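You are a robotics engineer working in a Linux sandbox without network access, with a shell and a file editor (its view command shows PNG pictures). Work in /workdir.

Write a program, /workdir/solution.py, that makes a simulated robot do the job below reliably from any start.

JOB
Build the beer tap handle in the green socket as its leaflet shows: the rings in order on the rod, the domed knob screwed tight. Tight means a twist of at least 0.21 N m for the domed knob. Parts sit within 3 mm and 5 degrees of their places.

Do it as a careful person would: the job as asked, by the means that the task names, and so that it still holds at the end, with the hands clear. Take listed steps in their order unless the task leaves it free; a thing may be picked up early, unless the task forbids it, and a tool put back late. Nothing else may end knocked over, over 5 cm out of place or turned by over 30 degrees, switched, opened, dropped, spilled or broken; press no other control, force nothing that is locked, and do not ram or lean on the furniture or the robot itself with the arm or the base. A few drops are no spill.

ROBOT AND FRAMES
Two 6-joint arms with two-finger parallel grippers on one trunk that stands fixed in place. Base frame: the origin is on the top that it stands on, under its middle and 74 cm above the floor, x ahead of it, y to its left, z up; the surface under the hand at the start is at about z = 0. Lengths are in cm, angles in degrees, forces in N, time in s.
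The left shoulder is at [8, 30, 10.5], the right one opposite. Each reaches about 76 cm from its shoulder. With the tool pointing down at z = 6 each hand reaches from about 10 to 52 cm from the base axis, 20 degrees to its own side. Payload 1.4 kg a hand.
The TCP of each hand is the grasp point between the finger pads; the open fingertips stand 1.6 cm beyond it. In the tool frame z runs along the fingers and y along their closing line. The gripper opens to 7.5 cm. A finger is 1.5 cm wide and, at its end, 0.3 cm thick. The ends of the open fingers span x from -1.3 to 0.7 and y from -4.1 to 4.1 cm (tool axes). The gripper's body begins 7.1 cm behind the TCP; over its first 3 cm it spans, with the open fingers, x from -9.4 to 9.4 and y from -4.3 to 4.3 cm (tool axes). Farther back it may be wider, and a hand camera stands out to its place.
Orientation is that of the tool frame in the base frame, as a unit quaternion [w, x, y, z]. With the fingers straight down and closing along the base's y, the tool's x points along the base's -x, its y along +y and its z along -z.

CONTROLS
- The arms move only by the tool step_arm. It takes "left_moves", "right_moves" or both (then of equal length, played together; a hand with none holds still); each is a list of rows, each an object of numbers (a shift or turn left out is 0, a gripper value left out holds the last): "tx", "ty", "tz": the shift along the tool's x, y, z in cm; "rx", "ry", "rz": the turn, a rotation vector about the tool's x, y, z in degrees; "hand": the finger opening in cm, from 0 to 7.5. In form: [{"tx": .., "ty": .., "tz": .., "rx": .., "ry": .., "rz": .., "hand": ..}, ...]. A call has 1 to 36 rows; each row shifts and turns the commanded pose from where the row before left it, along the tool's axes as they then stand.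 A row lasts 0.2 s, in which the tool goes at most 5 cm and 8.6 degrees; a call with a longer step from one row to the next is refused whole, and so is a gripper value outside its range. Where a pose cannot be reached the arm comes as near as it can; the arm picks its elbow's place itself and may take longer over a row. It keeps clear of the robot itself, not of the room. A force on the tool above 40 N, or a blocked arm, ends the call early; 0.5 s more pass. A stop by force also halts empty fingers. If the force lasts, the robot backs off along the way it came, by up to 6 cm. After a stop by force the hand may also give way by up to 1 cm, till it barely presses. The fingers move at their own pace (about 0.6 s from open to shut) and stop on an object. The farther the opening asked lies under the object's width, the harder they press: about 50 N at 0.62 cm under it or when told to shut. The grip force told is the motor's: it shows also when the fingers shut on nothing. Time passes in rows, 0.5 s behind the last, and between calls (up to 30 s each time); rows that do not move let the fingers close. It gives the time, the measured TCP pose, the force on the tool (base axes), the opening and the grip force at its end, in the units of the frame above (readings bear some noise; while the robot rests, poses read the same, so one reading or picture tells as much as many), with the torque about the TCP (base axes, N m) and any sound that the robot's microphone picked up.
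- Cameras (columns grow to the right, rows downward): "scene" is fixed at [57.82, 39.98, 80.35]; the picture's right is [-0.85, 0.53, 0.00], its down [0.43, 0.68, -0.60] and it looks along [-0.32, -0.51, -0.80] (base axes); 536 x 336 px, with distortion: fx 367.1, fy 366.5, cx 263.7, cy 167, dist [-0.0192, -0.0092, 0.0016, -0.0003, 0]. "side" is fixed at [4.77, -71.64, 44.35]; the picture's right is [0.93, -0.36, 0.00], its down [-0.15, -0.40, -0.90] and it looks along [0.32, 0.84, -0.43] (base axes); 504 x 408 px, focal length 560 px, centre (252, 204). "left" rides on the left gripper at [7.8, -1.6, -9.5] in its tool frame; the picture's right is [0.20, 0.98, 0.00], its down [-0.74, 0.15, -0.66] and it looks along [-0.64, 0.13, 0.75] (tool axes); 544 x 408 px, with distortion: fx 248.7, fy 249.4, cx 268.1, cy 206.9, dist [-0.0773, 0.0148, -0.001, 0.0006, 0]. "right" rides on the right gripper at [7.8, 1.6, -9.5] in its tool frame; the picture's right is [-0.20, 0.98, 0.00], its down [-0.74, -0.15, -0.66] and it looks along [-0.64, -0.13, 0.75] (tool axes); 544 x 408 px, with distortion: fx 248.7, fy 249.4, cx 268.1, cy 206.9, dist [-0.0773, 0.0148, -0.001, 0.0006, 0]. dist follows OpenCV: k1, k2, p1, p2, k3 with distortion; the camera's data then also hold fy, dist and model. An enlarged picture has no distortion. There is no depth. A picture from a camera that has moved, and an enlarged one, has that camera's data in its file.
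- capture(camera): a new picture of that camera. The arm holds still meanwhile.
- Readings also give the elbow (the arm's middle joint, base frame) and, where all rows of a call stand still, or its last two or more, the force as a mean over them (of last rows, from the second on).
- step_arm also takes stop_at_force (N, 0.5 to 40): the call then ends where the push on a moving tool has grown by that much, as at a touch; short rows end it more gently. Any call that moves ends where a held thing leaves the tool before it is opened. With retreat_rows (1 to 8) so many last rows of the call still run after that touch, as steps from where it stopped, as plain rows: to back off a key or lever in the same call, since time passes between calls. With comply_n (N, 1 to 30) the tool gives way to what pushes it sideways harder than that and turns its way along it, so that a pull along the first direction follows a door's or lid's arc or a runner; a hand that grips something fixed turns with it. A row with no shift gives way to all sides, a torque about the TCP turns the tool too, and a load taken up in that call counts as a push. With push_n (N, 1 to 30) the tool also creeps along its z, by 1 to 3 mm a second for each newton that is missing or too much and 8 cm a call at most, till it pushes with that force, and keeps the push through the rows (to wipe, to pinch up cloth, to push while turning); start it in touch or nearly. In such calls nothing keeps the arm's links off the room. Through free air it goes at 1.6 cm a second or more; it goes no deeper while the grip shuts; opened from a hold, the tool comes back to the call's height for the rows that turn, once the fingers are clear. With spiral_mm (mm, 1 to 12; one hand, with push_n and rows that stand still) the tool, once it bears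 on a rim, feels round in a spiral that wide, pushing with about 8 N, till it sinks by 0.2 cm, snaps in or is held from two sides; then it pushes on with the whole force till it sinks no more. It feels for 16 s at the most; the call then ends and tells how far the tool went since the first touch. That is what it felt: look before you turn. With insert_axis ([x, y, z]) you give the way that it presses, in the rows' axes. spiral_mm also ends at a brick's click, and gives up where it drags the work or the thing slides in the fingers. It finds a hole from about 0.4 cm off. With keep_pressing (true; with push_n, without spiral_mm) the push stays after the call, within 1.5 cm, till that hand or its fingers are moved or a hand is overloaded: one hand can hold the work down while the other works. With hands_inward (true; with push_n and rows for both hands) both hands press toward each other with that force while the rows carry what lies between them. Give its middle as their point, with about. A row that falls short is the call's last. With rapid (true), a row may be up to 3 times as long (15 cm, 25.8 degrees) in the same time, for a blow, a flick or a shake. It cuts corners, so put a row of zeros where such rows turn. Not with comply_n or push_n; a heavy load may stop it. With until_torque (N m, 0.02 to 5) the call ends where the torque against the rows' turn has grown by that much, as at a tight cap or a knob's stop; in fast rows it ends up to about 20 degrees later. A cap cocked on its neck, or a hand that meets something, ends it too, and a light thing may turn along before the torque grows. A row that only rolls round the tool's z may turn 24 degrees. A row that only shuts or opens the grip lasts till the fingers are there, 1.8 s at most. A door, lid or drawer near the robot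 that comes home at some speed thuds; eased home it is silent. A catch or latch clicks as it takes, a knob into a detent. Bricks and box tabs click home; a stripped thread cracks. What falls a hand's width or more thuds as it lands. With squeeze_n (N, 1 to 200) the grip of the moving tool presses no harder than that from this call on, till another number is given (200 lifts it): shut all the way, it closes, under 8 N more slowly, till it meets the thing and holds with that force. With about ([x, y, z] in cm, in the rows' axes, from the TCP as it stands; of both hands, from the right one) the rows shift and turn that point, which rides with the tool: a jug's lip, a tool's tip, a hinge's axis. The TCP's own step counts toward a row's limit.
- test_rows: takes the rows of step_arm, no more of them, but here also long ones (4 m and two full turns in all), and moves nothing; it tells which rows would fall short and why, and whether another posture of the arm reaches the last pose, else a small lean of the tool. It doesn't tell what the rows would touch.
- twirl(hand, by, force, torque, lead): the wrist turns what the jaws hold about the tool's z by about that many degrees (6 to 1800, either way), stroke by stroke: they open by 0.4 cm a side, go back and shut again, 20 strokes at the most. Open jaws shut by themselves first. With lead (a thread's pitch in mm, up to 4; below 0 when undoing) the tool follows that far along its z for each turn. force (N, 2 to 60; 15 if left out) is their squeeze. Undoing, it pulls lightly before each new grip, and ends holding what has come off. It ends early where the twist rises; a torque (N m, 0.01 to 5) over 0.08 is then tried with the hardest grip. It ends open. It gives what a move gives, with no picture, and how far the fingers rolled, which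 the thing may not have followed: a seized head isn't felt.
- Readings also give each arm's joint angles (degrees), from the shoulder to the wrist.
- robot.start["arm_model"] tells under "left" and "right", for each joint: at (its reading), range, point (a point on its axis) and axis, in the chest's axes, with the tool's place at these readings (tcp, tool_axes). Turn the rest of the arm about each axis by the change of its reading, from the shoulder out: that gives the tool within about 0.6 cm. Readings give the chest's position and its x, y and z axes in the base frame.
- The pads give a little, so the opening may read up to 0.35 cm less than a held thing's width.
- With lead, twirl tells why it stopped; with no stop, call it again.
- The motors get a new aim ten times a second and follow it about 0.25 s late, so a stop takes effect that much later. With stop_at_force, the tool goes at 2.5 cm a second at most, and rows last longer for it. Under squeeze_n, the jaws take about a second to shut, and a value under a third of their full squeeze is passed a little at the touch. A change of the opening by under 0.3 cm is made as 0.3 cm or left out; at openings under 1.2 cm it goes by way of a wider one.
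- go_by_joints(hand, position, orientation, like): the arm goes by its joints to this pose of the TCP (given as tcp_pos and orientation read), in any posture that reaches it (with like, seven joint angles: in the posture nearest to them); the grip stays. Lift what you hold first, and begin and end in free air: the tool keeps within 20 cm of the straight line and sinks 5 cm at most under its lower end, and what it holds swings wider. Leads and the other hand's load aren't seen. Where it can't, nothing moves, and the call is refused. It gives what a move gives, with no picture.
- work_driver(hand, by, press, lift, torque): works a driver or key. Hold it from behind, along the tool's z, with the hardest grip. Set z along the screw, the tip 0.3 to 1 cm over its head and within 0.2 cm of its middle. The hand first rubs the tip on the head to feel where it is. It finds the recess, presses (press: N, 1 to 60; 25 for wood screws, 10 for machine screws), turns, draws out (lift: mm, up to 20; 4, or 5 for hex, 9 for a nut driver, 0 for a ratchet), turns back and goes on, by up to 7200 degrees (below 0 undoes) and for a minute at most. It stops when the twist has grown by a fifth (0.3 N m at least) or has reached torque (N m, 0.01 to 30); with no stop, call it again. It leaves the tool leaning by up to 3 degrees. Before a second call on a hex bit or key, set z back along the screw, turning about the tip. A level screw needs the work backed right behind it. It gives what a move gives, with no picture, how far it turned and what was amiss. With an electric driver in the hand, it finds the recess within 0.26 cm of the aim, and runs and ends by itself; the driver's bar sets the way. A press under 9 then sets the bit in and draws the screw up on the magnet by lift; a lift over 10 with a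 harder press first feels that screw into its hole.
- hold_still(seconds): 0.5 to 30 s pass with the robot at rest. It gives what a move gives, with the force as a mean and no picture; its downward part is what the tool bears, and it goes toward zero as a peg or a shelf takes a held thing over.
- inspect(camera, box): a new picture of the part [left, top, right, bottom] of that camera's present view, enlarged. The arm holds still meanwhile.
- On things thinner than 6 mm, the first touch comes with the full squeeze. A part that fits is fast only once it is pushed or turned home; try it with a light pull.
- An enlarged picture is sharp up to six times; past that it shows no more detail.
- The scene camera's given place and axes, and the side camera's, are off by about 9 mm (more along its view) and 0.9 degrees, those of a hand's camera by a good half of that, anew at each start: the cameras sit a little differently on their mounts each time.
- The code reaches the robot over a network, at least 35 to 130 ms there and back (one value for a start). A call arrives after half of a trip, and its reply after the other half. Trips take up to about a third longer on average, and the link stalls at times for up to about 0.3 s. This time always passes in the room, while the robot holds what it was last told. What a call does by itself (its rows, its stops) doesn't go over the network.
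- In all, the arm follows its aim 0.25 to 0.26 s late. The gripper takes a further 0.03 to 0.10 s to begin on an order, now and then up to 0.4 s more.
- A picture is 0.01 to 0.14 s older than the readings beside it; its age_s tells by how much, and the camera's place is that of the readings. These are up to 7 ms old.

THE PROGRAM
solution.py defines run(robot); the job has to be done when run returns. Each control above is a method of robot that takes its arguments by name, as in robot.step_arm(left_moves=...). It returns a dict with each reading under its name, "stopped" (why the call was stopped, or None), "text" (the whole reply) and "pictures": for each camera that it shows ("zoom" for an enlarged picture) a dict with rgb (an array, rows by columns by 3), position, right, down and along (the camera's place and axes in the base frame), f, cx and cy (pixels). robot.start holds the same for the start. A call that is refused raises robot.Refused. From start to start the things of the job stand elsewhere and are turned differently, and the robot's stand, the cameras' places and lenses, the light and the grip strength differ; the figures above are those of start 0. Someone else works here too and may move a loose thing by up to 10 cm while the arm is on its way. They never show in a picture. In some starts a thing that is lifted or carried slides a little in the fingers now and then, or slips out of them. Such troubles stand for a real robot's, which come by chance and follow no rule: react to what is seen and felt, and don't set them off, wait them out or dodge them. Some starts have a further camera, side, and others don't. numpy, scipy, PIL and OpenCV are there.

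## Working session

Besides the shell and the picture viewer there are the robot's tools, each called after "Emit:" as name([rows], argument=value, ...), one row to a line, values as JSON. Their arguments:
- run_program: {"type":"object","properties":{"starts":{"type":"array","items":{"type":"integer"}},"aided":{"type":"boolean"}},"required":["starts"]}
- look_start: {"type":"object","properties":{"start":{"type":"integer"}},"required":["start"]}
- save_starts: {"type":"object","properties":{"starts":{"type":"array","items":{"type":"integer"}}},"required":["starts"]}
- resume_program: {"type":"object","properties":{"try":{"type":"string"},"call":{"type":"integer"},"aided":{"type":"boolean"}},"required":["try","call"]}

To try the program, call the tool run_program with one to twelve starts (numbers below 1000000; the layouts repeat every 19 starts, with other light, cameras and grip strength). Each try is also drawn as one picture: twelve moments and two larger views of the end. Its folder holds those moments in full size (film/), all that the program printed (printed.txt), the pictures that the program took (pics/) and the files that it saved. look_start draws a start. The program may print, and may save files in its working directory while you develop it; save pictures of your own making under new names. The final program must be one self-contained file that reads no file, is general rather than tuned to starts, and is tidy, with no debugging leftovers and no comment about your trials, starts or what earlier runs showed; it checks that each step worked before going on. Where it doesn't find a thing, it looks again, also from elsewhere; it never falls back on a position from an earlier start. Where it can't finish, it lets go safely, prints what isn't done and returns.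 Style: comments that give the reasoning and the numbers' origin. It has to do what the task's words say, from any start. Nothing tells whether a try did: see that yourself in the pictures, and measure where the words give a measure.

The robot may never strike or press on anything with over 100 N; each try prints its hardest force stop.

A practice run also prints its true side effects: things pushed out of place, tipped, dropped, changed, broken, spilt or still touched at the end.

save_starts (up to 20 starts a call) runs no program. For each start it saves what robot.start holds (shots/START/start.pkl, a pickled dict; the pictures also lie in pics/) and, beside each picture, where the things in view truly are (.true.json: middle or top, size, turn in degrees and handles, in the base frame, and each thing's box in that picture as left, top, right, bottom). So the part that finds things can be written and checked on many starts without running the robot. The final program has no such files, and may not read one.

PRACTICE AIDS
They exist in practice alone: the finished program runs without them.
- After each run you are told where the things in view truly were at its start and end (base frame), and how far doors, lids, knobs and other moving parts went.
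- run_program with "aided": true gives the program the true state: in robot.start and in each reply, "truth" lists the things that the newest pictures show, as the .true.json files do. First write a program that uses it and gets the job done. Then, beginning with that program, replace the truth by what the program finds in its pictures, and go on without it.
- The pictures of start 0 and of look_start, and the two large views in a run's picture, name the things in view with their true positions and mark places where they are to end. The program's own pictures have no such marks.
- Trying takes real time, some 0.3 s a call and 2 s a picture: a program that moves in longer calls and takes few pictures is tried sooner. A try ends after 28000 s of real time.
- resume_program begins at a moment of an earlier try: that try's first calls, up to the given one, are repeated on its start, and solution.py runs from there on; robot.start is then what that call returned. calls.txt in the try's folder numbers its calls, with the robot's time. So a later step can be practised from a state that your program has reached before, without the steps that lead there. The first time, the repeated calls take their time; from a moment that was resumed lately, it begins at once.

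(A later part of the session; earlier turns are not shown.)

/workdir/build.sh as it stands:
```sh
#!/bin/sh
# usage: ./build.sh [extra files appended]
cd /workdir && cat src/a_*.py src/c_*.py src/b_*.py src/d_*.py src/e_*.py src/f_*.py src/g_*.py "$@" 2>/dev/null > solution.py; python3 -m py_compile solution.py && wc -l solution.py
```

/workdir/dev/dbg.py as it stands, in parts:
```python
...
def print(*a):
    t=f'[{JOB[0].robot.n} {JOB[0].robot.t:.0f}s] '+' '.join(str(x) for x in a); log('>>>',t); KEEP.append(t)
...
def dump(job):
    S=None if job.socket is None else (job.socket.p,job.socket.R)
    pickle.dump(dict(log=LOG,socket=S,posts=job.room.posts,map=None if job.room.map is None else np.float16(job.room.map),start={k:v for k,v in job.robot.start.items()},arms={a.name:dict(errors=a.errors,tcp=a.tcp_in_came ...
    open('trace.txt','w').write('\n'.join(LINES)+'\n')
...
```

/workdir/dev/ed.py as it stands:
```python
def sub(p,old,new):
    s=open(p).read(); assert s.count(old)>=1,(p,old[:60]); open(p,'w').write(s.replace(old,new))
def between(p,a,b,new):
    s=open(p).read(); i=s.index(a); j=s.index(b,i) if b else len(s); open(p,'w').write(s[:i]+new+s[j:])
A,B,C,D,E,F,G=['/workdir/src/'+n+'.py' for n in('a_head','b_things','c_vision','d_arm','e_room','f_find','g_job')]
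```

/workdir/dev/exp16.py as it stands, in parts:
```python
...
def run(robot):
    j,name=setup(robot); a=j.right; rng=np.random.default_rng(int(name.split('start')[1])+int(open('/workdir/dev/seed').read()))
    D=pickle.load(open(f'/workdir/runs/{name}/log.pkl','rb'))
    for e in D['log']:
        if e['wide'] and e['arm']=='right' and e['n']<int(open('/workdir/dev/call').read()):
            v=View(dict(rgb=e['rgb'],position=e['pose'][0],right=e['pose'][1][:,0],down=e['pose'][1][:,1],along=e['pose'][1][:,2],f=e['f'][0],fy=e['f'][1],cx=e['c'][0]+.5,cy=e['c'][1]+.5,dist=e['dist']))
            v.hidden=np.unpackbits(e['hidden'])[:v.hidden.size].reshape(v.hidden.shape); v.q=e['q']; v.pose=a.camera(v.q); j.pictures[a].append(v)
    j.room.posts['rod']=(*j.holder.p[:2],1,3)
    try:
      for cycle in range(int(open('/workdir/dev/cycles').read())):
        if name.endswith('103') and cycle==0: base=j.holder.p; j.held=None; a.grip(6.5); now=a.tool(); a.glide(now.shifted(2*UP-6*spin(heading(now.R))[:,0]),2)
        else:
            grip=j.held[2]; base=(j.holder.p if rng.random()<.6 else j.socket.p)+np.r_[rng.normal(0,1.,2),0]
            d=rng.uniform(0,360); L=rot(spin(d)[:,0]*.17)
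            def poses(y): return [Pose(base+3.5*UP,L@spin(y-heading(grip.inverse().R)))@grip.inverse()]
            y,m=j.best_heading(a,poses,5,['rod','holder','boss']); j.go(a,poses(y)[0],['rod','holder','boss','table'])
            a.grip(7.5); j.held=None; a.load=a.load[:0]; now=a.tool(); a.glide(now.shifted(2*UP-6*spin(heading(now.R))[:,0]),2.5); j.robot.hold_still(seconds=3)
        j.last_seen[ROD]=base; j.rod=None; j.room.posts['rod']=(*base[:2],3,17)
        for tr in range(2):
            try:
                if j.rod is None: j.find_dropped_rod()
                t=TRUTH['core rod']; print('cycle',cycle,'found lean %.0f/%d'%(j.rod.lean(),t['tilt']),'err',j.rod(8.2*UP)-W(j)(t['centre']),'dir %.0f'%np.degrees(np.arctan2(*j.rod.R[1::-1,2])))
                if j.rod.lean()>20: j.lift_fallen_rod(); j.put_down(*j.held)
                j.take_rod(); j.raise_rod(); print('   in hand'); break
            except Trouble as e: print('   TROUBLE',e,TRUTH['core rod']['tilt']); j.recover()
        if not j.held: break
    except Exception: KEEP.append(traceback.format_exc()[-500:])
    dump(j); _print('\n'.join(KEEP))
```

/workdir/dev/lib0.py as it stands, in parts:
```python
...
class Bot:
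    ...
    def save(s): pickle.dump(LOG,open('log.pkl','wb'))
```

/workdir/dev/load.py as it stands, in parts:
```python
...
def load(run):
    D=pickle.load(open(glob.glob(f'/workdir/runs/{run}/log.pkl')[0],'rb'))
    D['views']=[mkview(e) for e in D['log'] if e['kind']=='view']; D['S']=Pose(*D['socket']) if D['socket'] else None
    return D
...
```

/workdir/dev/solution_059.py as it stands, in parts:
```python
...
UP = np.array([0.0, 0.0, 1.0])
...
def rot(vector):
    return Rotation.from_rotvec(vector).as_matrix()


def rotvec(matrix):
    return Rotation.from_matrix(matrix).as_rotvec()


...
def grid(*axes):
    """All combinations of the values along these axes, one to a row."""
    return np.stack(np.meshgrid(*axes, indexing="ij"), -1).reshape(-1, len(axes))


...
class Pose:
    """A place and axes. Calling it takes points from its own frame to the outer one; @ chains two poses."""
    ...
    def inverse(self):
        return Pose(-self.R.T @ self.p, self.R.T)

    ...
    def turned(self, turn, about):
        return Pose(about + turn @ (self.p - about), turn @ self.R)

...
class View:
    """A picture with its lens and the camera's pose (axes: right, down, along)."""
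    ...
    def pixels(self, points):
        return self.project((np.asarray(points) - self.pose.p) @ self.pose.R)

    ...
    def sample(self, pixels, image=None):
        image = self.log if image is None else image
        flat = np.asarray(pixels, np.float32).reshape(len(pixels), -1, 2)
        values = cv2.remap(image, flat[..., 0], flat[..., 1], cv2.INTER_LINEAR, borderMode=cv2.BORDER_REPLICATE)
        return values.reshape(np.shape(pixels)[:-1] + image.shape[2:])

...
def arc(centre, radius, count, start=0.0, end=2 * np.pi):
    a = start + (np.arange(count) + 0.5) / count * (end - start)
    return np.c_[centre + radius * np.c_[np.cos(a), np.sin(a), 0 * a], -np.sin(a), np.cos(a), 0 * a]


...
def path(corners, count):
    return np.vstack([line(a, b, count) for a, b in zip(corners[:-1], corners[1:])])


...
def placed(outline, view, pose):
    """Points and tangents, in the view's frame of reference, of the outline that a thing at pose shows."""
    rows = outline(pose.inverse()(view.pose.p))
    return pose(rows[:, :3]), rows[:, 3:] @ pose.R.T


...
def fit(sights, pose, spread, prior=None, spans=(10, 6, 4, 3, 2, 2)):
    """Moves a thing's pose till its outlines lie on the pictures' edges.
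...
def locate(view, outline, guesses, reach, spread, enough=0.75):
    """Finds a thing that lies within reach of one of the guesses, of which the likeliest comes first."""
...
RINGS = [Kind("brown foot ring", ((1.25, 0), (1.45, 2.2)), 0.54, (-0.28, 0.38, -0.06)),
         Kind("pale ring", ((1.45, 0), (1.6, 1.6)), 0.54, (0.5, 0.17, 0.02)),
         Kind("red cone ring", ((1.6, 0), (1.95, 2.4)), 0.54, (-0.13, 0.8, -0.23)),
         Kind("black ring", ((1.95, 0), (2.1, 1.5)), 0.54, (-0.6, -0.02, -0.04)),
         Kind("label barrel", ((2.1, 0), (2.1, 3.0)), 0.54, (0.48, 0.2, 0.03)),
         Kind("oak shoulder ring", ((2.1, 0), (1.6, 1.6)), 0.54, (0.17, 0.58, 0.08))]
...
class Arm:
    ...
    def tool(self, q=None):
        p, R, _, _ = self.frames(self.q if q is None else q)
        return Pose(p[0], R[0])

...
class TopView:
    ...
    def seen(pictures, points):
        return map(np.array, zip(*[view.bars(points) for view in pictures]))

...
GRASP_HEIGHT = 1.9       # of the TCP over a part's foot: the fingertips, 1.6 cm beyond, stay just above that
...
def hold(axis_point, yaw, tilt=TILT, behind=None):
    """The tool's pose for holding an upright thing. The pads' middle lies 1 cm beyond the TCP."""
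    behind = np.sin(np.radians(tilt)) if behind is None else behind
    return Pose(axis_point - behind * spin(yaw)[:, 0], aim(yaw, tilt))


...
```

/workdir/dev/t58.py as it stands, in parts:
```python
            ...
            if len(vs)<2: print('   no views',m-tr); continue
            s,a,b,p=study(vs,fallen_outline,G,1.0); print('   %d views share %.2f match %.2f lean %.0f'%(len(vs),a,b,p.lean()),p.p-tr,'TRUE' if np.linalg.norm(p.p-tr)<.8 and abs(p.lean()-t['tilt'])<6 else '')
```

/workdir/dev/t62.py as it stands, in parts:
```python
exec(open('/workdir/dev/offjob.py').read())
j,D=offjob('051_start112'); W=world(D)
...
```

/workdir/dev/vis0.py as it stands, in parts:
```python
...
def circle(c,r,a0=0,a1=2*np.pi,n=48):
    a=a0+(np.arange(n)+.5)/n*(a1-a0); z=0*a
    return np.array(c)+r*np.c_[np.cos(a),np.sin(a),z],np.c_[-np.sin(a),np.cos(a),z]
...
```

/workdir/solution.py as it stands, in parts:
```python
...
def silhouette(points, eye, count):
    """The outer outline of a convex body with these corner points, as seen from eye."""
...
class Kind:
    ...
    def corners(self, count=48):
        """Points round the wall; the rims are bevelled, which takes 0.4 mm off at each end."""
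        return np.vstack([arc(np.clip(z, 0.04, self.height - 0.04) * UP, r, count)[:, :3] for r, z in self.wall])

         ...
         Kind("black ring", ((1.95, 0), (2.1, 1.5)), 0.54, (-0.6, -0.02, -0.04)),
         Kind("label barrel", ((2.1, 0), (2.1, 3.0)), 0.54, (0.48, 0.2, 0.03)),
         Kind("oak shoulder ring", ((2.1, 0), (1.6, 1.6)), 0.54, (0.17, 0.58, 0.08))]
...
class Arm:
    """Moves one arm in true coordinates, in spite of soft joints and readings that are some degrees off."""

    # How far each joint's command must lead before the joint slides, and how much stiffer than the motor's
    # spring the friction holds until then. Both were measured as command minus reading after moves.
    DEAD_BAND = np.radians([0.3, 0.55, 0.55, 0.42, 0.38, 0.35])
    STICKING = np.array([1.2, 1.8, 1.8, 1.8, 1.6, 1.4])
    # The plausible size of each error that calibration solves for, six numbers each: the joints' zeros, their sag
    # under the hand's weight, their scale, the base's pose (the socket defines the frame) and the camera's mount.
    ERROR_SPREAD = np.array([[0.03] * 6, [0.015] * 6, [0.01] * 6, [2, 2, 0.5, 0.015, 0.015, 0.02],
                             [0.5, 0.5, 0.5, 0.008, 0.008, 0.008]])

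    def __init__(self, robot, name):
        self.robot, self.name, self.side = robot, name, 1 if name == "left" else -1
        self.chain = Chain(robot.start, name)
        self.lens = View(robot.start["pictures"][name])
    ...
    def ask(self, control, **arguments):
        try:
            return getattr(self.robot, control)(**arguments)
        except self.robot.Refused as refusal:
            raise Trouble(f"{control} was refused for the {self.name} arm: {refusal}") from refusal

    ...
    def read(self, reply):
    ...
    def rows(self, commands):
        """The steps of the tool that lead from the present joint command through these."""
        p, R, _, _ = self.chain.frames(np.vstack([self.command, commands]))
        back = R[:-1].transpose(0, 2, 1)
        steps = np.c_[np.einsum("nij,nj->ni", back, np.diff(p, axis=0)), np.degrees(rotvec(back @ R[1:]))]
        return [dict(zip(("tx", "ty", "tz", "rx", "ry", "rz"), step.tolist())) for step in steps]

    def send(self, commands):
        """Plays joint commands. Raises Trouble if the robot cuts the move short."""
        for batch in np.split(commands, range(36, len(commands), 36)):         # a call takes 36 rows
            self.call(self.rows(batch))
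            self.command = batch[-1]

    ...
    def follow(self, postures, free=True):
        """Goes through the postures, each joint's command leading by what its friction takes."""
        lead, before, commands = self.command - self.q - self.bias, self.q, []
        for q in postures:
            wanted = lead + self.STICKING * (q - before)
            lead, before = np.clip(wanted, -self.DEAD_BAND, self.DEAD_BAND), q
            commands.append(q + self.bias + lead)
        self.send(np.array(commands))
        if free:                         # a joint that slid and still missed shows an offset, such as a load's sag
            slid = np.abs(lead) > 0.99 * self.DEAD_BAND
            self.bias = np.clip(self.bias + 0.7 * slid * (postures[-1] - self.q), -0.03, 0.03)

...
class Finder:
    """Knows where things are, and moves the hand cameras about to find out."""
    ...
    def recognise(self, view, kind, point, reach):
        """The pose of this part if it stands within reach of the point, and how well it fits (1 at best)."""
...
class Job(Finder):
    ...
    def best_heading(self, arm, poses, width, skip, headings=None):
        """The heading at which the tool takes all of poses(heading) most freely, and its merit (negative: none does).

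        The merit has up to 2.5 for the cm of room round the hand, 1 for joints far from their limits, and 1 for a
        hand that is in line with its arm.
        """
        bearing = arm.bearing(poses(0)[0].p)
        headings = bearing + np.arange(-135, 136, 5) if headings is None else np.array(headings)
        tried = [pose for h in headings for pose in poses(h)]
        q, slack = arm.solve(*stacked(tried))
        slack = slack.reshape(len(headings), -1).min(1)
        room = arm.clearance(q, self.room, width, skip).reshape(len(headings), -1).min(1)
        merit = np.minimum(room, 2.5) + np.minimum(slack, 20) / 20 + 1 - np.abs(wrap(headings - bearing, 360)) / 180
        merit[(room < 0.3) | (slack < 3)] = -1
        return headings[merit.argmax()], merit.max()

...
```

View /tmp/m123.png

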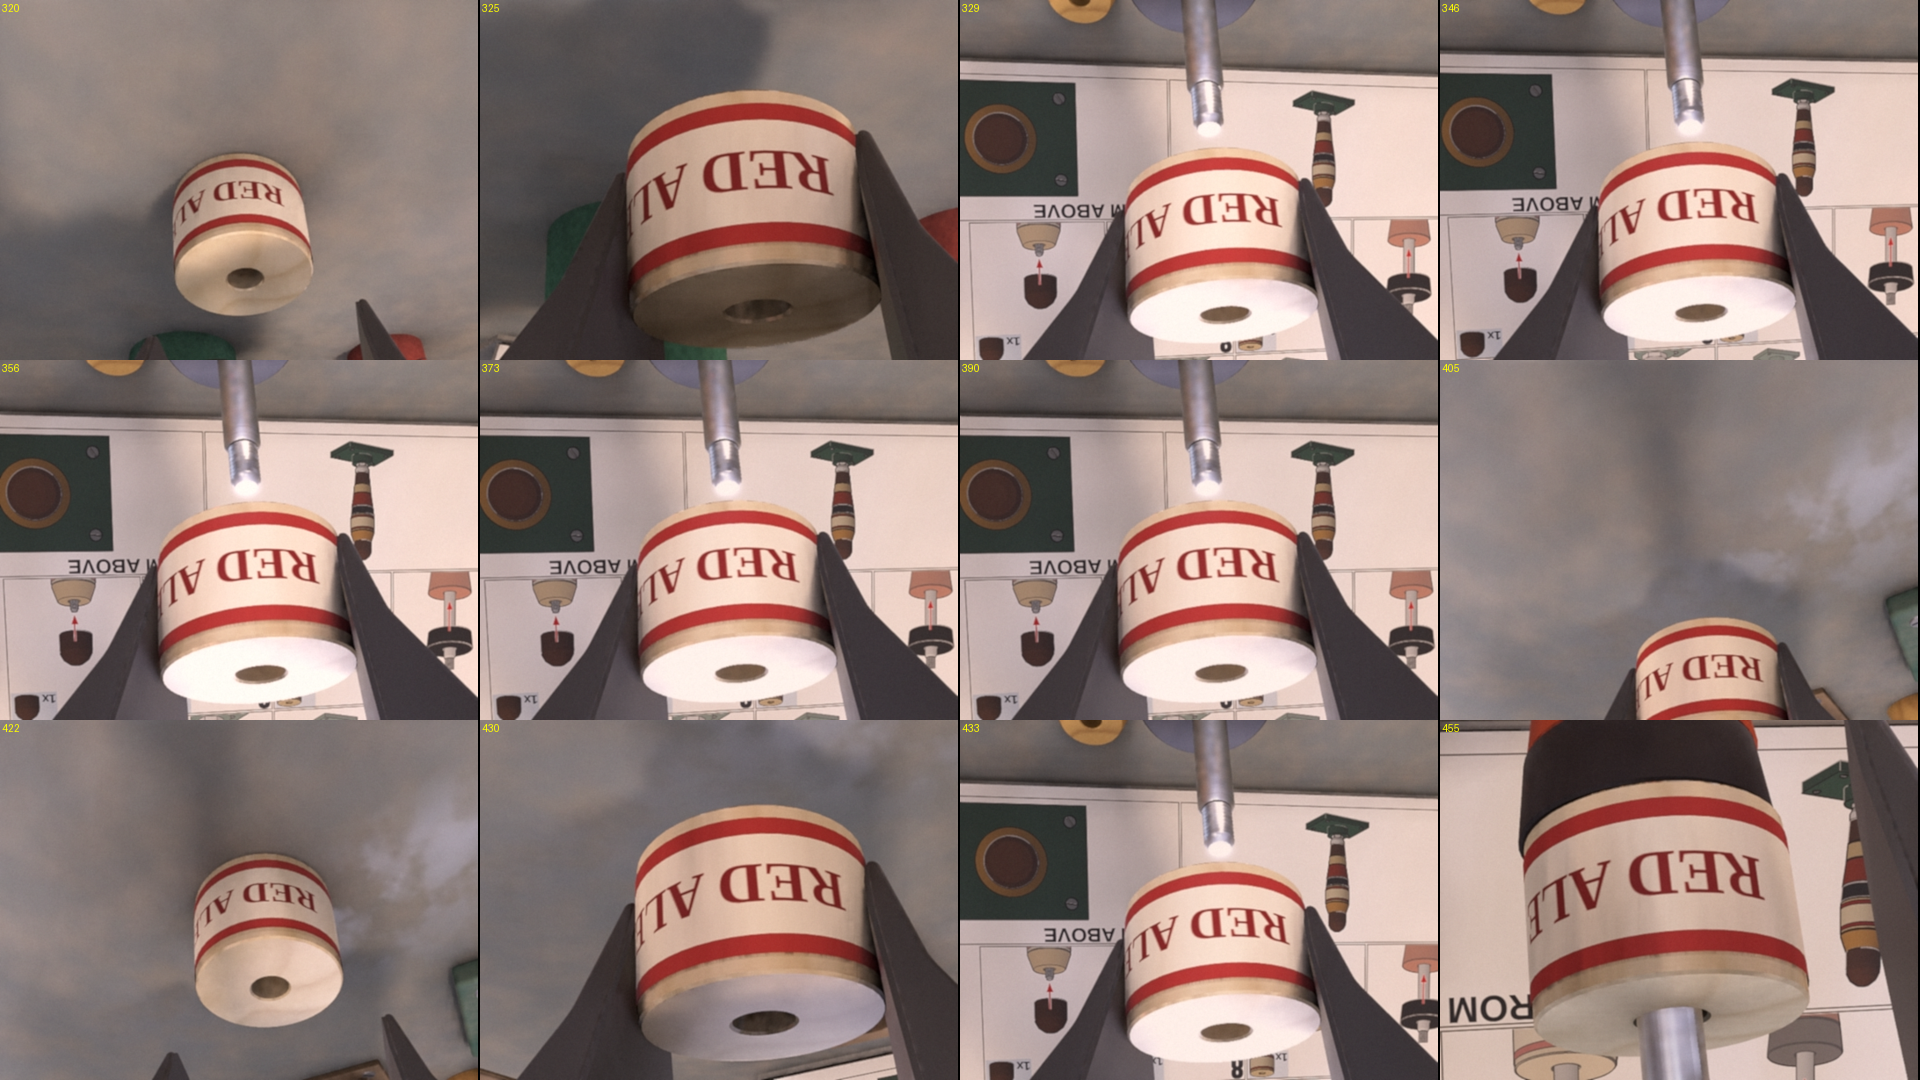

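```bash
cd /workdir && sed -n 1,37p src/b_things.py; sed -n 48,133p src/c_vision.py; sed -n 159,215p src/c_vision.py
```

```text
# ---------------------------------------------------------------- the things of the job

@dataclass(frozen=True)
class Kind:
    """A turned part, the right way up."""
    name: str
    wall: tuple       # (radius, height) pairs from the foot up
    bore: float
    colour: tuple     # of its top against the table, in logarithms: brightness, warmth, greenness

    @property
    def height(self):
        return self.wall[-1][1]

    @property
    def radius(self):
        return max(r for r, _ in self.wall)

    @property
    def tapers(self):
        """Whether it narrows upward right from its foot."""
        return self.wall[1][0] < self.wall[0][0]

    def corners(self, count=48):
        """Points round the wall; the rims are bevelled, which takes 0.4 mm off at each end."""
        return np.vstack([arc(np.clip(z, 0.04, self.height - 0.04) * UP, r, count)[:, :3] for r, z in self.wall])

    def outline(self, eye):
        rows = [silhouette(self.corners(), eye, 64)]
        for (radius, z), outward in ((self.wall[0], -1), (self.wall[-1], 1)):
            if self.bore and (eye[2] - z) * outward > 0:   # a face that the eye sees adds its bore and its near rim
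                near = np.arctan2(eye[1], eye[0])
                rows.append(arc(z * UP, self.bore, 20))
                rows.append(arc((z - 0.04 * outward) * UP, radius, 16, near - 1.3, near + 1.3))
        return np.vstack(rows)

    def sample(self, pixels, image=None):
        image = self.log if image is None else image
        flat = np.asarray(pixels, np.float32).reshape(len(pixels), -1, 2)
        values = cv2.remap(image, flat[..., 0], flat[..., 1], cv2.INTER_LINEAR, borderMode=cv2.BORDER_REPLICATE)
        return values.reshape(np.shape(pixels)[:-1] + image.shape[2:])

    def bar_field(self):
        """Per pixel, the doubled direction of a thin bar and how clearly it shows (0 to 1).

        Across a bar the brightness goes up and down; what a mere edge would add, the net change, is taken off.
        """
        gx, gy = (cv2.Sobel(self.log.mean(2), cv2.CV_32F, *order) / 8 for order in ((1, 0), (0, 1)))
        slope = np.hypot(gx, gy) + 1e-6
        sums = cv2.GaussianBlur(np.dstack([(gx * gx - gy * gy) / slope, 2 * gx * gy / slope, gx, gy]), (0, 0), 3)
        bar = np.maximum(np.linalg.norm(sums[..., :2], axis=2) - np.linalg.norm(sums[..., 2:], axis=2), 0)
        return np.dstack([sums[..., :2], bar / (bar + 0.02)])

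    def bars(self, points):
        """At each point: the normal of the plane through the camera and a bar, its clearness, and whether it shows."""
        pixels = self.pixels(points)
        cos, sin, clear = np.moveaxis(self.sample(pixels, self.bar_field), -1, 0)
        across = np.arctan2(sin, cos) / 2
        along = np.stack([-np.sin(across), np.cos(across), 0 * across], -1) @ self.pose.R.T
        return unit(np.cross(points - self.pose.p, along)), clear * self.shows(pixels), self.shows(pixels)

    def normals(self, points, tangents):
        """The pixels of an outline's points, and the directions across it there."""
        pixels = self.pixels(points)
        along = unit(self.pixels(points + 0.01 * tangents) - pixels)
        return pixels, along[:, ::-1] * [-1, 1]

    def edges(self, pixels, normals, span):
        """Offset and weight (0 to 1) of the nearest clear edge within span pixels along each normal."""
        steps = np.arange(-span - 1, span + 1.01, 0.5)
        across = pixels[:, None] + normals[:, None] * steps[:, None]
        sideways = normals[:, None, ::-1] * [1, -1]
        profile = sum(self.sample(across + k * sideways) for k in (-1.5, 0, 1.5)) / 3
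        slope, steps = np.linalg.norm(profile[:, 4:] - profile[:, :-4], axis=2), steps[2:-2]
        middle = slope[:, 1:-1]
        peaks = np.pad(middle * ((middle >= slope[:, :-2]) & (middle > slope[:, 2:])), ((0, 0), (1, 1)))
        best = np.argmax(np.minimum(peaks, 0.25) * np.exp(-0.5 * (steps / (0.6 * span)) ** 2), 1)
        best, row = np.clip(best, 1, len(steps) - 2), np.arange(len(best))
        a, b, c = (slope[row, best + k] for k in (-1, 0, 1))
        offsets = steps[best] + 0.5 * np.clip(0.5 * (a - c) / np.minimum(a - 2 * b + c, -1e-6), -1, 1)
        weights = np.clip((peaks[row, best] - 0.02) / 0.08, 0, 1)      # grain makes steps of 2 %; 10 % is plain
        return offsets, weights * self.shows(pixels)


# An outline is an array of rows (point, tangent) in a thing's own axes.

def arc(centre, radius, count, start=0.0, end=2 * np.pi):
    a = start + (np.arange(count) + 0.5) / count * (end - start)
    return np.c_[centre + radius * np.c_[np.cos(a), np.sin(a), 0 * a], -np.sin(a), np.cos(a), 0 * a]


def line(start, end, count):
    start, end = np.array(start, float), np.array(end, float)
    part = (np.arange(count)[:, None] + 0.5) / count
    return np.c_[start + part * (end - start), np.tile(unit(end - start), (count, 1))]


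def path(corners, count):
    return np.vstack([line(a, b, count) for a, b in zip(corners[:-1], corners[1:])])


def silhouette(points, eye, count):
    """The outer outline of a convex body with these corner points, as seen from eye."""
    facing = lean_to(unit(points.mean(0) - eye))
    local = (points - eye) @ facing
    flat = local[:, :2] / local[:, 2:]
    hull = cv2.convexHull(flat.astype(np.float32), returnPoints=False)[:, 0]
    hull = np.r_[hull, hull[0]]
    run = np.r_[0, np.cumsum(np.linalg.norm(np.diff(flat[hull], axis=0), axis=1))]
    at = (np.arange(count) + 0.5) / count * run[-1]
    side = np.searchsorted(run, at) - 1
    a, b = points[hull[side]], points[hull[side + 1]]
    return np.c_[a + (b - a) * ((at - run[side]) / (run[side + 1] - run[side]))[:, None], unit(b - a)]


def placed(outline, view, pose):
    """Points and tangents, in the view's frame of reference, of the outline that a thing at pose shows."""
    rows = outline(pose.inverse()(view.pose.p))
    return pose(rows[:, :3]), rows[:, 3:] @ pose.R.T


def fit(sights, pose, spread, prior=None, spans=(10, 6, 4, 3, 2, 2)):
    """Moves a thing's pose till its outlines lie on the pictures' edges.

    sights: (view, outline) pairs. spread: how far the pose may plausibly lie from prior, as three shifts and
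    three turns in the prior's axes. spans: how many pixels away an edge is sought, pass by pass.
    Gives the pose and its share.
    """
    prior, stiffness = prior or pose, np.diag(1 / np.square(spread))
    for span in spans:
        slopes, gaps, weights, visible = [], [], [], 0
        for view, outline in sights:
            points, tangents = placed(outline, view, pose)
            pixels, normals = view.normals(points, tangents)
            moves = [*prior.R.T, *(np.cross(axis, points - pose.p) for axis in prior.R.T)]
            shifts = [(view.pixels(points + 1e-4 * move) - pixels) / 1e-4 for move in moves]
            slopes.append((np.array(shifts) * normals).sum(2).T)
            gap, weight = view.edges(pixels, normals, span)
            gaps.append(gap)
            weights.append(weight)
            visible += max(view.shows(pixels).sum(), len(pixels) / 2)
        slope, gap, weight = np.vstack(slopes), np.concatenate(gaps), np.concatenate(weights)
        off = np.r_[(pose.p - prior.p) @ prior.R, rotvec(pose.R @ prior.R.T) @ prior.R]
        move = np.zeros(6)
        for _ in range(8):                                             # reweighting drops the stray edges
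            trust = weight / (1 + ((slope @ move - gap) / max(0.5, span / 4)) ** 2) ** 2
            pull = slope.T @ (trust * gap) - stiffness @ off
            move = np.linalg.solve(slope.T @ (slope * trust[:, None]) + stiffness, pull)
        pose = Pose(pose.p + prior.R @ move[:3], rot(prior.R @ move[3:]) @ pose.R)
    return pose, np.sum(on_edge(view, pose, slope @ move - gap, weight)) / visible


def on_edge(view, pose, gap, weight):
    """Which points of an outline have a clear edge within a pixel, or within 0.35 mm."""
    return (np.abs(gap) < max(1.0, 0.035 * view.f[0] / np.linalg.norm(pose.p - view.pose.p))) & (weight > 0.2)


WIDE_SPANS = (12, 10, 8, 6, 4, 3, 2, 2)


def locate(view, outline, guesses, reach, spread, enough=0.75):
    """Finds a thing that lies within reach of one of the guesses, of which the likeliest comes first."""
    best = (guesses[0], -1.0)
    for guess in guesses:
        start, _ = match(view, outline, [guess], reach)
        pose, share = fit([(view, outline)], start, spread, guess, (18, 14, *WIDE_SPANS[1:]))
        if share > best[1] + 0.02:
            best = pose, share
        if share > enough:
            break
    return best
```

```bash
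cd /workdir && cat > /tmp/b123.py <<'E'
import json,sys,numpy as np,cv2
from PIL import Image
sys.path.insert(0,'/workdir/dev')
from solution_059 import *
np.set_printoptions(precision=2,suppress=True,linewidth=170)
kind=RINGS[4]
mount=Pose(np.array([7.8,1.6,-9.5]),Rotation.from_matrix(np.array([[-0.20,0.98,0],[-0.74,-0.15,-0.66],[-0.64,-0.13,0.75]]).T).as_matrix())
tiles=[]
grip=None
for n in (325,329,346,356,373,390,430,433):
    d=json.load(open(f'runs/059_start123/pics/{n}_zoom.json')); d['rgb']=np.array(Image.open(f'runs/059_start123/pics/{n}_zoom.png').convert('RGB'))
    v=View(d); tool=v.pose@mount.inverse()
    if n in(325,430):
        g0=hold(GRASP_HEIGHT*UP,0).inverse()
        pose,sh=locate(v,kind.outline,[tool@g0],1.5,[0.5,0.5,0.5,0.03,0.08,0.001]); pose,sh=fit([(v,kind.outline)],pose,[0.5,0.5,0.5,0.05,0.08,0.001])
    else:
        expected=tool@grip
        guesses = [expected.turned(rot(tool.R[:, 1] * swing) @ rot(expected.R[:, 0] * tip), expected(0.8 * UP)) for tip, swing in np.radians(grid([0, -9, 9], [0, -7, 7, -14, 14, -21, 21]))]
        pose,sh=locate(v,kind.outline,guesses,1.0,[0.2, 0.1, 0.15, 0.03, 0.08, 0.001])
    grip=tool.inverse()@pose
    rel=g0.inverse()@grip
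    print(n,'share %.2f'%sh,'rel p',rel.p,'rot',np.degrees(rotvec(rel.R)))
    im=d['rgb'].copy()
    for u in v.pixels(placed(kind.outline,v,pose)[0]): cv2.circle(im,tuple(int(round(x)) for x in u),1,(0,140,255),-1)
    cv2.putText(im,str(n),(5,25),0,1,(0,0,255),2)
    tiles.append(cv2.resize(im,(480,360),interpolation=cv2.INTER_AREA))
Image.fromarray(np.vstack([np.hstack(tiles[i:i+4]) for i in (0,4)])).save('/tmp/b123.png')
E
python3 /tmp/b123.py; sed -n 292,395p runs/059_start123/calls.txt | awk '{printf "%s:%s%s ", $1,$2,substr($4,1,1)}'
```

```text
325 share 0.75 rel p [ 0.17 -0.43  0.28] rot [-0.81 -1.37 -0.  ]
329 share 0.59 rel p [ 0.59 -0.47  0.18] rot [-0.91 -0.74 -0.01]
346 share 0.67 rel p [ 0.71 -0.47  0.14] rot [-0.82 -1.06 -0.  ]
356 share 0.66 rel p [ 0.72 -0.48  0.15] rot [-0.9  -1.18 -0.  ]
373 share 0.66 rel p [ 0.71 -0.48  0.15] rot [-0.93 -1.17 -0.  ]
390 share 0.66 rel p [ 0.7  -0.48  0.15] rot [-0.87 -1.25 -0.  ]
430 share 0.79 rel p [ 0.07 -0.42  0.02] rot [ 0.19 -1.03 -0.  ]
433 share 0.77 rel p [ 0.   -0.42  0.05] rot [-0.01  0.03 -0.  ]
292:286.6i 293:287.1t 294:290.5s 295:290.6i 296:292.2s 297:293.0s 298:293.8s 299:294.6s 300:295.4s 301:296.3s 302:297.1s 303:298.0s 304:298.8s 305:299.6s 306:300.6s 307:303.4s 308:304.8s 309:304.9t 310:305.9s 311:306.0i 312:307.6s 313:308.4s 314:309.2s 315:310.0s 316:310.8s 317:313.6s 318:315.0s 319:315.1t 320:316.1s 321:316.2i 322:317.8s 323:318.7s 324:319.5s 325:320.3s 326:321.1s 327:321.9s 328:322.7s 329:323.5s 330:324.3s 331:325.2s 332:326.2s 333:329.0s 334:330.4s 335:330.5t 336:331.5s 337:331.6i 338:333.2s 339:334.0s 340:334.8s 341:335.7s 342:336.5s 343:337.3s 344:338.1s 345:338.9s 346:339.7s 347:340.5s 348:341.5s 349:344.3s 350:345.7s 351:345.8t 352:346.8s 353:346.9i 354:348.5s 355:349.3s 356:350.1s 357:350.9s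 358:351.7s 359:352.5s 360:353.5s 361:356.3s 362:357.7s 363:358.7s 364:359.7s 365:359.9t 366:363.3s 367:363.4i 368:364.8s 369:365.6s 370:366.4s 371:367.2s 372:368.0s 373:368.8s 374:370.7s 375:371.9s 376:372.7s 377:374.1s 378:374.9s 379:376.1s 380:377.3s 381:377.4t 382:378.4s 383:378.5i 384:379.9s 385:380.7s 386:381.5s 387:382.3s 388:383.1s 389:384.9s 390:386.6s 391:386.6i 392:386.8t 393:390.4s 394:390.5i 395:391.9s 
```

View /tmp/b123.png

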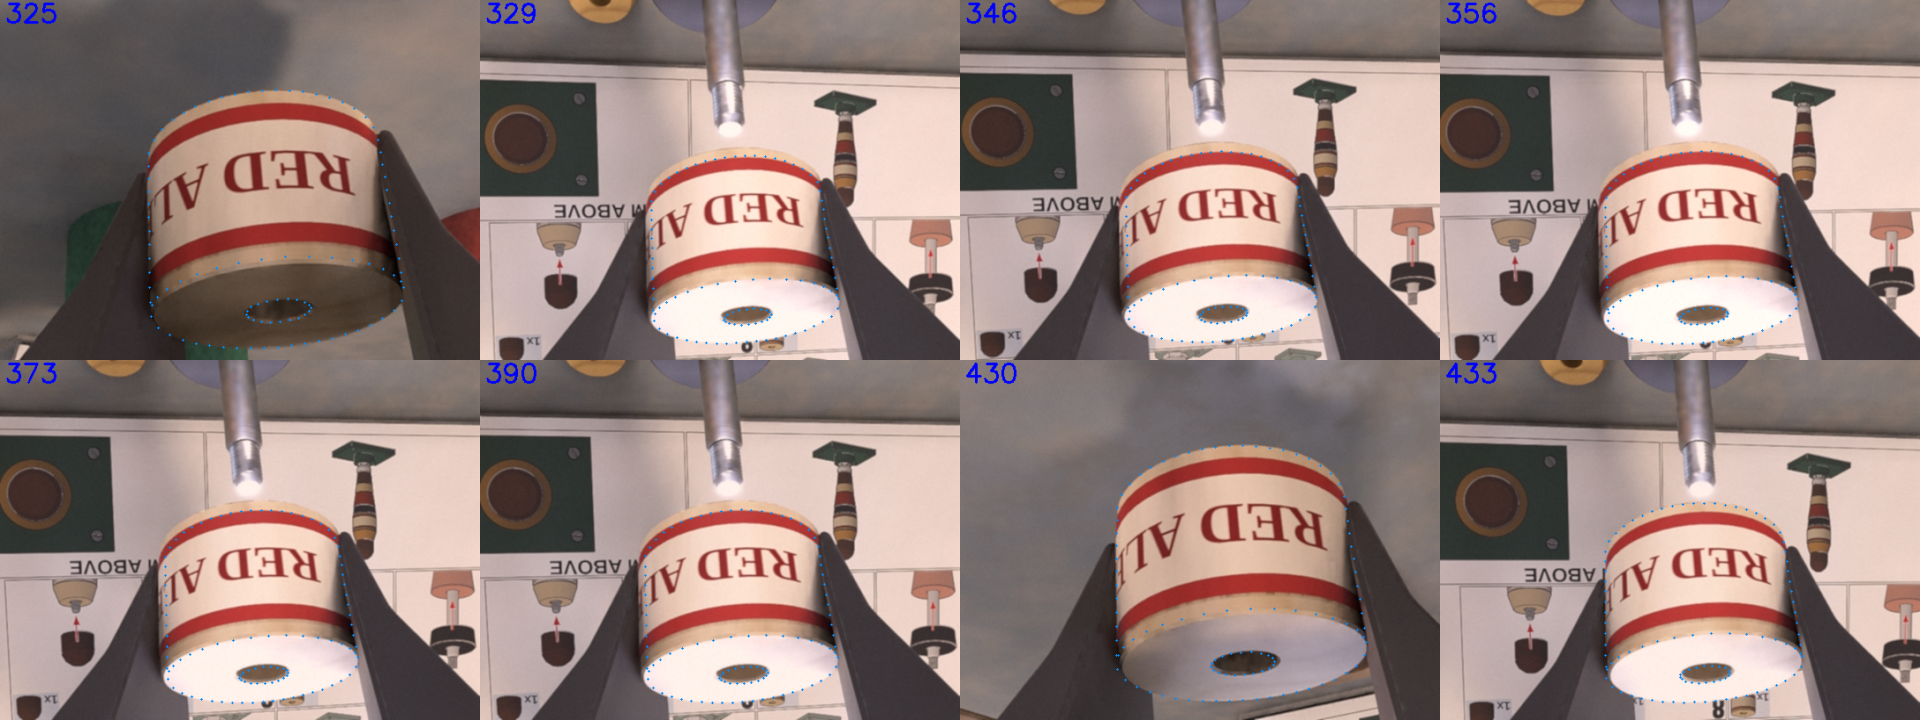

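```bash
cd /workdir && ls runs/*/log.pkl | wc -l; ls runs/*/log.pkl | sed 's/runs\///;s/\/log.pkl//' | tr '\n' ' '; df -h /workdir | tail -1; cat > /tmp/stripes.py <<'E'
import json,sys,pickle,glob,numpy as np,cv2
sys.path.insert(0,'/workdir/dev')
from solution_059 import *
np.set_printoptions(precision=2,suppress=True,linewidth=170)
kind=RINGS[4]; out=[]
for f in sorted(glob.glob('runs/*/log.pkl'))[-70:]:
    try: d=pickle.load(open(f,'rb'))
    except Exception as e: continue
    for e in d['log']:
        for fit_ in e.get('fits',[]):
            if fit_[1]=='label barrel' and fit_[4]>0.45:
                out.append(dict(run=f.split('/')[1],what=fit_[0],pose=fit_[3],share=fit_[4],rgb=e['rgb'],cam=e['pose'],f=e['f'],c=e['c'],tool=e['tool'],hidden=e['hidden'],i=e['i']))
pickle.dump(out,open('/tmp/barrels.pkl','wb'))
import collections; print(collections.Counter(o['what'] for o in out), len({o['run'] for o in out}))
E
python3 /tmp/stripes.py
```

```text
129
003_start12 004_start12 005_start0 005_start17 005_start2 005_start3 005_start7 005_start9 007_start0 008_start0 008_start7 009_start7 010_start7 011_start7 012_start2 013_start2 014_start10 014_start2 015_start7 016_start7 017_start7 018_start19 018_start20 018_start21 018_start22 018_start23 018_start24 018_start25 018_start26 018_start27 019_start22 019_start24 020_start22 020_start24 021_start38 021_start39 021_start40 021_start42 021_start44 021_start45 021_start46 021_start47 024_start38 024_start44 024_start48 024_start49 024_start50 024_start51 024_start52 024_start53 024_start55 024_start56 025_start44 025_start55 025_start57 025_start60 025_start62 025_start63 025_start65 025_start74 026_start60 027_start60 028_start76 028_start77 028_start78 028_start79 028_start80 028_start83 028_start85 028_start86 028_start87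 028_start88 028_start89 028_start90 029_start79 030_start77 030_start79 030_start80 030_start91 030_start94 030_start96 031_start77 032_start100 032_start101 032_start102 032_start103 032_start104 032_start105 032_start106 032_start107 032_start108 032_start97 032_start98 032_start99 033_start103 034_start97 035_start100 036_start105 037_start97 038_start97 039_start97 040_start103 041_start103 042_start97 043_start97 044_start98 045_start101 046_start102 047_start103 047_start109 047_start110 047_start99 048_start100 048_start104 048_start109 048_start97 049_start100 049_start104 049_start107 051_start112 056_start112 056_start119 056_start120 056_start121 057_start112 057_start118 058_start112 058_start118 060_start129 /dev/vda        252G   14G   68G  17% /
Counter({'recognise': 141, 'in hand': 100, 'tip': 52, 'sits': 44}) 52
```

```bash
cd /workdir && cat > /tmp/stripes2.py <<'E'
import json,sys,pickle,glob,numpy as np,cv2
from PIL import Image
sys.path.insert(0,'/workdir/dev')
from solution_059 import *
np.set_printoptions(precision=2,suppress=True,linewidth=170)
kind=RINGS[4]
def view(o):
    R=o['cam'][1]; v=View(dict(rgb=o['rgb'],right=R[:,0],down=R[:,1],along=R[:,2],position=o['cam'][0],f=o['f'][0],fy=o['f'][1],cx=o['c'][0]+.5,cy=o['c'][1]+.5)); return v
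if __name__=='__main__':
    out=pickle.load(open('/tmp/barrels.pkl','rb')); E=[]; strips=[]; seen=set()
    zs=np.arange(-0.2,3.2,0.01)
    for o in out:
        if o['what']!='in hand' or o['share']<0.72 or o['run'] in seen: continue
        seen.add(o['run'])
        v=view(o); pose=Pose(*o['pose']); eye=pose.inverse()(v.pose.p); near=np.arctan2(eye[1],eye[0])
        pts=np.array([arc(z*UP,2.1,60,near-.7,near+.7)[:,:3] for z in zs])
        col=v.sample(v.pixels(pose(pts.reshape(-1,3)))).reshape(len(zs),60,3)
        red=np.median(col[...,0]-col[...,1],1); thr=(red.max()+np.median(red))/2
        e=zs[1:][np.diff((red>thr).astype(int))!=0]
        if len(e)==4: E.append(e)
        else: print(o['run'],e)
        strips.append(np.clip(np.exp(col)-20,0,255).astype(np.uint8)[::-1,::-1])
    E=np.array(E); print(len(E),np.median(E,0),E.std(0),E.min(0),E.max(0))
    Image.fromarray(np.hstack(strips[:32])).save('/tmp/strips.png')
E
python3 /tmp/stripes2.py
```

```text
44 [0.29 0.59 2.39 2.69] [0.01 0.01 0.03 0.03] [0.27 0.56 2.32 2.61] [0.32 0.6  2.43 2.73]
```

View /tmp/strips.png

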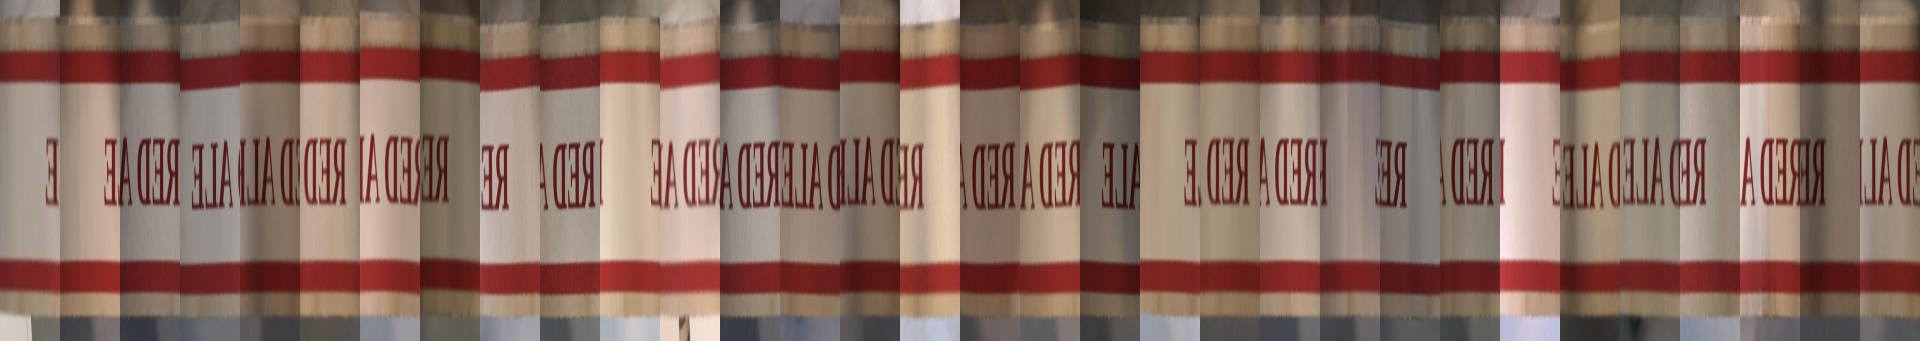

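```bash
cd /workdir && python3 - <<'E'
exec(open('/workdir/dev/ed.py').read())
sub(B,'''    colour: tuple     # of its top against the table, in logarithms: brightness, warmth, greenness
''','''    colour: tuple     # of its top against the table, in logarithms: brightness, warmth, greenness
    lines: tuple = ()     # heights of the edges of printed stripes, which a fit might otherwise take for a rim
''')
sub(B,'''        rows = [silhouette(self.corners(), eye, 64)]
''','''        rows, near = [silhouette(self.corners(), eye, 64)], np.arctan2(eye[1], eye[0])
''')
sub(B,'''                near = np.arctan2(eye[1], eye[0])
                rows.append(arc(z * UP, self.bore, 20))
                rows.append(arc((z - 0.04 * outward) * UP, radius, 16, near - 1.3, near + 1.3))
''','''                rows.append(arc(z * UP, self.bore, 20))
                rows.append(arc((z - 0.04 * outward) * UP, radius, 16, near - 1.3, near + 1.3))
        if np.hypot(*eye[:2]) - self.radius > 0.6 * abs(eye[2]):       # from steeper above, the stripes run together
            rows += [arc(z * UP, self.radius, 10, near - 1, near + 1) for z in self.lines]
''')
sub(B,'0.54, (0.48, 0.2, 0.03)),','0.54, (0.48, 0.2, 0.03), (0.3, 0.6, 2.4, 2.7)),')
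sub(D,'''    # The plausible size of each error that calibration''','''    # With its elbow (the third joint) bent less than this, the arm goes on sinking for 2 s after a move, by up to
    # some cm, and the readings do not tell of it. Measured as the drift of the hand camera's picture.
    STRETCHED = np.radians(36)
    # The plausible size of each error that calibration''')
sub(D,'''        self.send(np.array(commands))
        if free: ''','''        self.send(np.array(commands))
        if postures[-1][2] < self.STRETCHED:
            self.read(self.ask("hold_still", seconds=2.5))
        if free: ''')
sub(G,'''        hand that is in line with its arm.
''','''        hand that is in line with its arm. A stretched arm loses up to 1.
''')
sub(G,'''        merit[(room < 0.3) | (slack < 3)] = -1
''','''        merit -= np.clip(2 - 2 * q[:, 2] / arm.STRETCHED, 0, 1).reshape(len(headings), -1).max(1)
        merit[(room < 0.3) | (slack < 3)] = -1
''')
E
python3 final.py && cp solution.py /tmp/newsol.py && cat > /tmp/stripes3.py <<'E'
import json,sys,pickle,numpy as np,cv2,collections
from multiprocessing import Pool
sys.path[:0]=['/workdir/dev','/tmp']
import newsol as N, solution_059 as O
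np.set_printoptions(precision=2,suppress=True,linewidth=170)
def view(S,o):
    R=o['cam'][1]; v=S.View(dict(rgb=o['rgb'],right=R[:,0],down=R[:,1],along=R[:,2],position=o['cam'][0],f=o['f'][0],fy=o['f'][1],cx=o['c'][0]+.5,cy=o['c'][1]+.5))
    if o['what']!='in hand': v.hidden=np.unpackbits(o['hidden'])[:v.hidden.size].reshape(v.hidden.shape)
    return v
def one(o):
    res=[]
    for S in (O,N):
        rng=np.random.default_rng(o['i']); kind=S.RINGS[4]; v=view(S,o); ref=S.Pose(*o['pose']); r=[]
        for _ in range(4):
            if o['what']=='in hand':
                tool=S.Pose(*o['tool']); expected=S.Pose(ref.p+rng.normal(0,.15,3),S.rot(rng.normal(0,.02,3))@ref.R)
                guesses = [expected.turned(S.rot(tool.R[:, 1] * swing) @ S.rot(expected.R[:, 0] * tip), expected(0.8 * S.UP)) for tip, swing in np.radians(S.grid([0, -9, 9], [0, -7, 7, -14, 14, -21, 21]))]
                p,sh=S.locate(v,kind.outline,guesses,1.0,[0.2, 0.1, 0.15, 0.03, 0.08, 0.001])
            elif o['what']=='recognise':
                p,sh=S.Finder.recognise(None,v,kind,ref.p+1.5*S.UP+rng.normal(0,.6,3)*[1,1,0],2.8)
            else:
                p,sh=S.locate(v,kind.outline,[S.Pose(ref.p+rng.normal(0,.08,3),S.EYE)],0.4,[0.1, 0.1, 0.3, 0.01, 0.01, 0.001])
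            r.append((np.linalg.norm(p.p-ref.p),sh))
        res.append(r)
    return o['what'],o['run'],o['i'],o['share'],np.array(res)
if __name__=='__main__':
    out=[o for o in pickle.load(open('/tmp/barrels.pkl','rb')) if o['what']!='tip']
    R=Pool(4).map(one,out)
    for w in ('in hand','recognise','sits'):
        a=np.array([r[4] for r in R if r[0]==w and r[3]>0.62])
        for k,n in enumerate(('old','new')):
            print(w,n,len(a),'dev pct50/90/99/max',np.percentile(a[:,k,:,0],[50,90,99,100]),'share pct 0/5/50',np.percentile(a[:,k,:,1],[0,5,50]))
    for r in R:
        if r[4][1,:,0].max()>0.25 and r[3]>0.55: print(r[:3],'%.2f'%r[3],'old',r[4][0].T.ravel(),'new',r[4][1].T.ravel())
E
nproc; time OMP_NUM_THREADS=1 python3 /tmp/stripes3.py; sed -i 's/^from solution_059 import \*/sys.path.insert(0,"\/tmp"); from newsol import */' /tmp/b123.py; python3 /tmp/b123.py
```

```text
1917 lines
2
in hand old 95 dev pct50/90/99/max [0.02 0.14 0.55 0.58] share pct 0/5/50 [0.62 0.7  0.82]
in hand new 95 dev pct50/90/99/max [0.04 0.16 0.39 0.58] share pct 0/5/50 [0.61 0.82 0.9 ]
recognise old 139 dev pct50/90/99/max [0.   0.01 0.4  0.45] share pct 0/5/50 [0.48 0.63 0.79]
recognise new 139 dev pct50/90/99/max [0.06 0.15 0.43 2.02] share pct 0/5/50 [-2.45  0.71  0.83]
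sits old 44 dev pct50/90/99/max [0.02 0.06 0.2  0.31] share pct 0/5/50 [0.47 0.69 0.82]
sits new 44 dev pct50/90/99/max [0.01 0.04 0.14 0.19] share pct 0/5/50 [0.76 0.83 0.88]
('in hand', '028_start78', 108) 0.58 old [0.52 0.51 0.5  0.5  0.93 0.92 0.88 0.86] new [0.53 0.5  0.49 0.5  0.92 0.94 0.89 0.9 ]
('recognise', '028_start79', 28) 0.86 old [0.41 0.41 0.   0.41 0.62 0.62 0.85 0.62] new [0.41 0.41 0.   0.41 0.62 0.62 0.85 0.62]
('recognise', '028_start85', 66) 0.74 old [0.   0.   0.   0.   0.71 0.71 0.71 0.71] new [0.38 0.38 0.38 0.37 0.78 0.78 0.78 0.77]
('recognise', '028_start85', 67) 0.83 old [0.   0.   0.45 0.   0.8  0.8  0.76 0.81] new [0.43 0.43 0.44 0.43 0.8  0.8  0.8  0.8 ]
('in hand', '028_start90', 69) 0.64 old [0.56 0.58 0.57 0.57 0.85 0.86 0.86 0.88] new [0.56 0.58 0.58 0.57 0.94 0.9  0.91 0.91]
('in hand', '028_start90', 72) 0.64 old [0.37 0.25 0.22 0.36 0.85 0.81 0.71 0.86] new [0.33 0.3  0.31 0.31 0.91 0.89 0.89 0.89]
('in hand', '028_start90', 73) 0.69 old [0.14 0.18 0.1  0.41 0.77 0.79 0.67 0.85] new [0.35 0.34 0.35 0.35 0.81 0.89 0.86 0.91]
('recognise', '030_start79', 28) 0.86 old [0.4  0.41 0.   0.4  0.63 0.63 0.86 0.63] new [0.4  0.41 0.   0.4  0.63 0.63 0.86 0.63]
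('in hand', '032_start104', 76) 0.68 old [0.05 0.06 0.04 0.08 0.7  0.72 0.7  0.71] new [0.26 0.23 0.26 0.24 0.9  0.9  0.89 0.86]
('in hand', '048_start104', 94) 0.69 old [0.25 0.31 0.04 0.01 0.74 0.73 0.7  0.7 ] new [0.22 0.25 0.25 0.27 0.83 0.89 0.89 0.89]
('recognise', '048_start97', 277) 0.65 old [0.01 0.01 0.01 0.   0.64 0.65 0.64 0.64] new [0.26 0.27 0.25 0.24 0.7  0.69 0.7  0.7 ]
('recognise', '048_start97', 349) 0.64 old [0.01 0.01 0.01 0.04 0.48 0.48 0.48 0.5 ] new [ 1.88  2.02  1.89  1.91 -2.29 -2.45 -2.32 -2.39]
('in hand', '049_start104', 66) 0.66 old [0.28 0.29 0.27 0.23 0.7  0.71 0.73 0.67] new [0.25 0.26 0.25 0.26 0.9  0.91 0.88 0.86]
325 share 0.83 rel p [ 0.14 -0.42  0.29] rot [-0.72 -1.05 -0.  ]
329 share 0.85 rel p [ 0.13 -0.41  0.3 ] rot [-0.7 -1.2  0. ]
346 share 0.83 rel p [ 0.12 -0.41  0.31] rot [-0.69 -1.2   0.  ]
356 share 0.84 rel p [ 0.13 -0.41  0.31] rot [-0.7  -1.36  0.  ]
373 share 0.86 rel p [ 0.13 -0.41  0.31] rot [-0.69 -1.39  0.  ]
390 share 0.86 rel p [ 0.13 -0.41  0.31] rot [-0.68 -1.41  0.  ]
430 share 0.87 rel p [ 0.04 -0.41  0.02] rot [-0.47 -1.   -0.  ]
433 share 0.88 rel p [ 0.05 -0.41  0.02] rot [-0.6  -1.01 -0.  ]
real	0m28.245s
user	0m54.303s
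sys	0m0.334s
```

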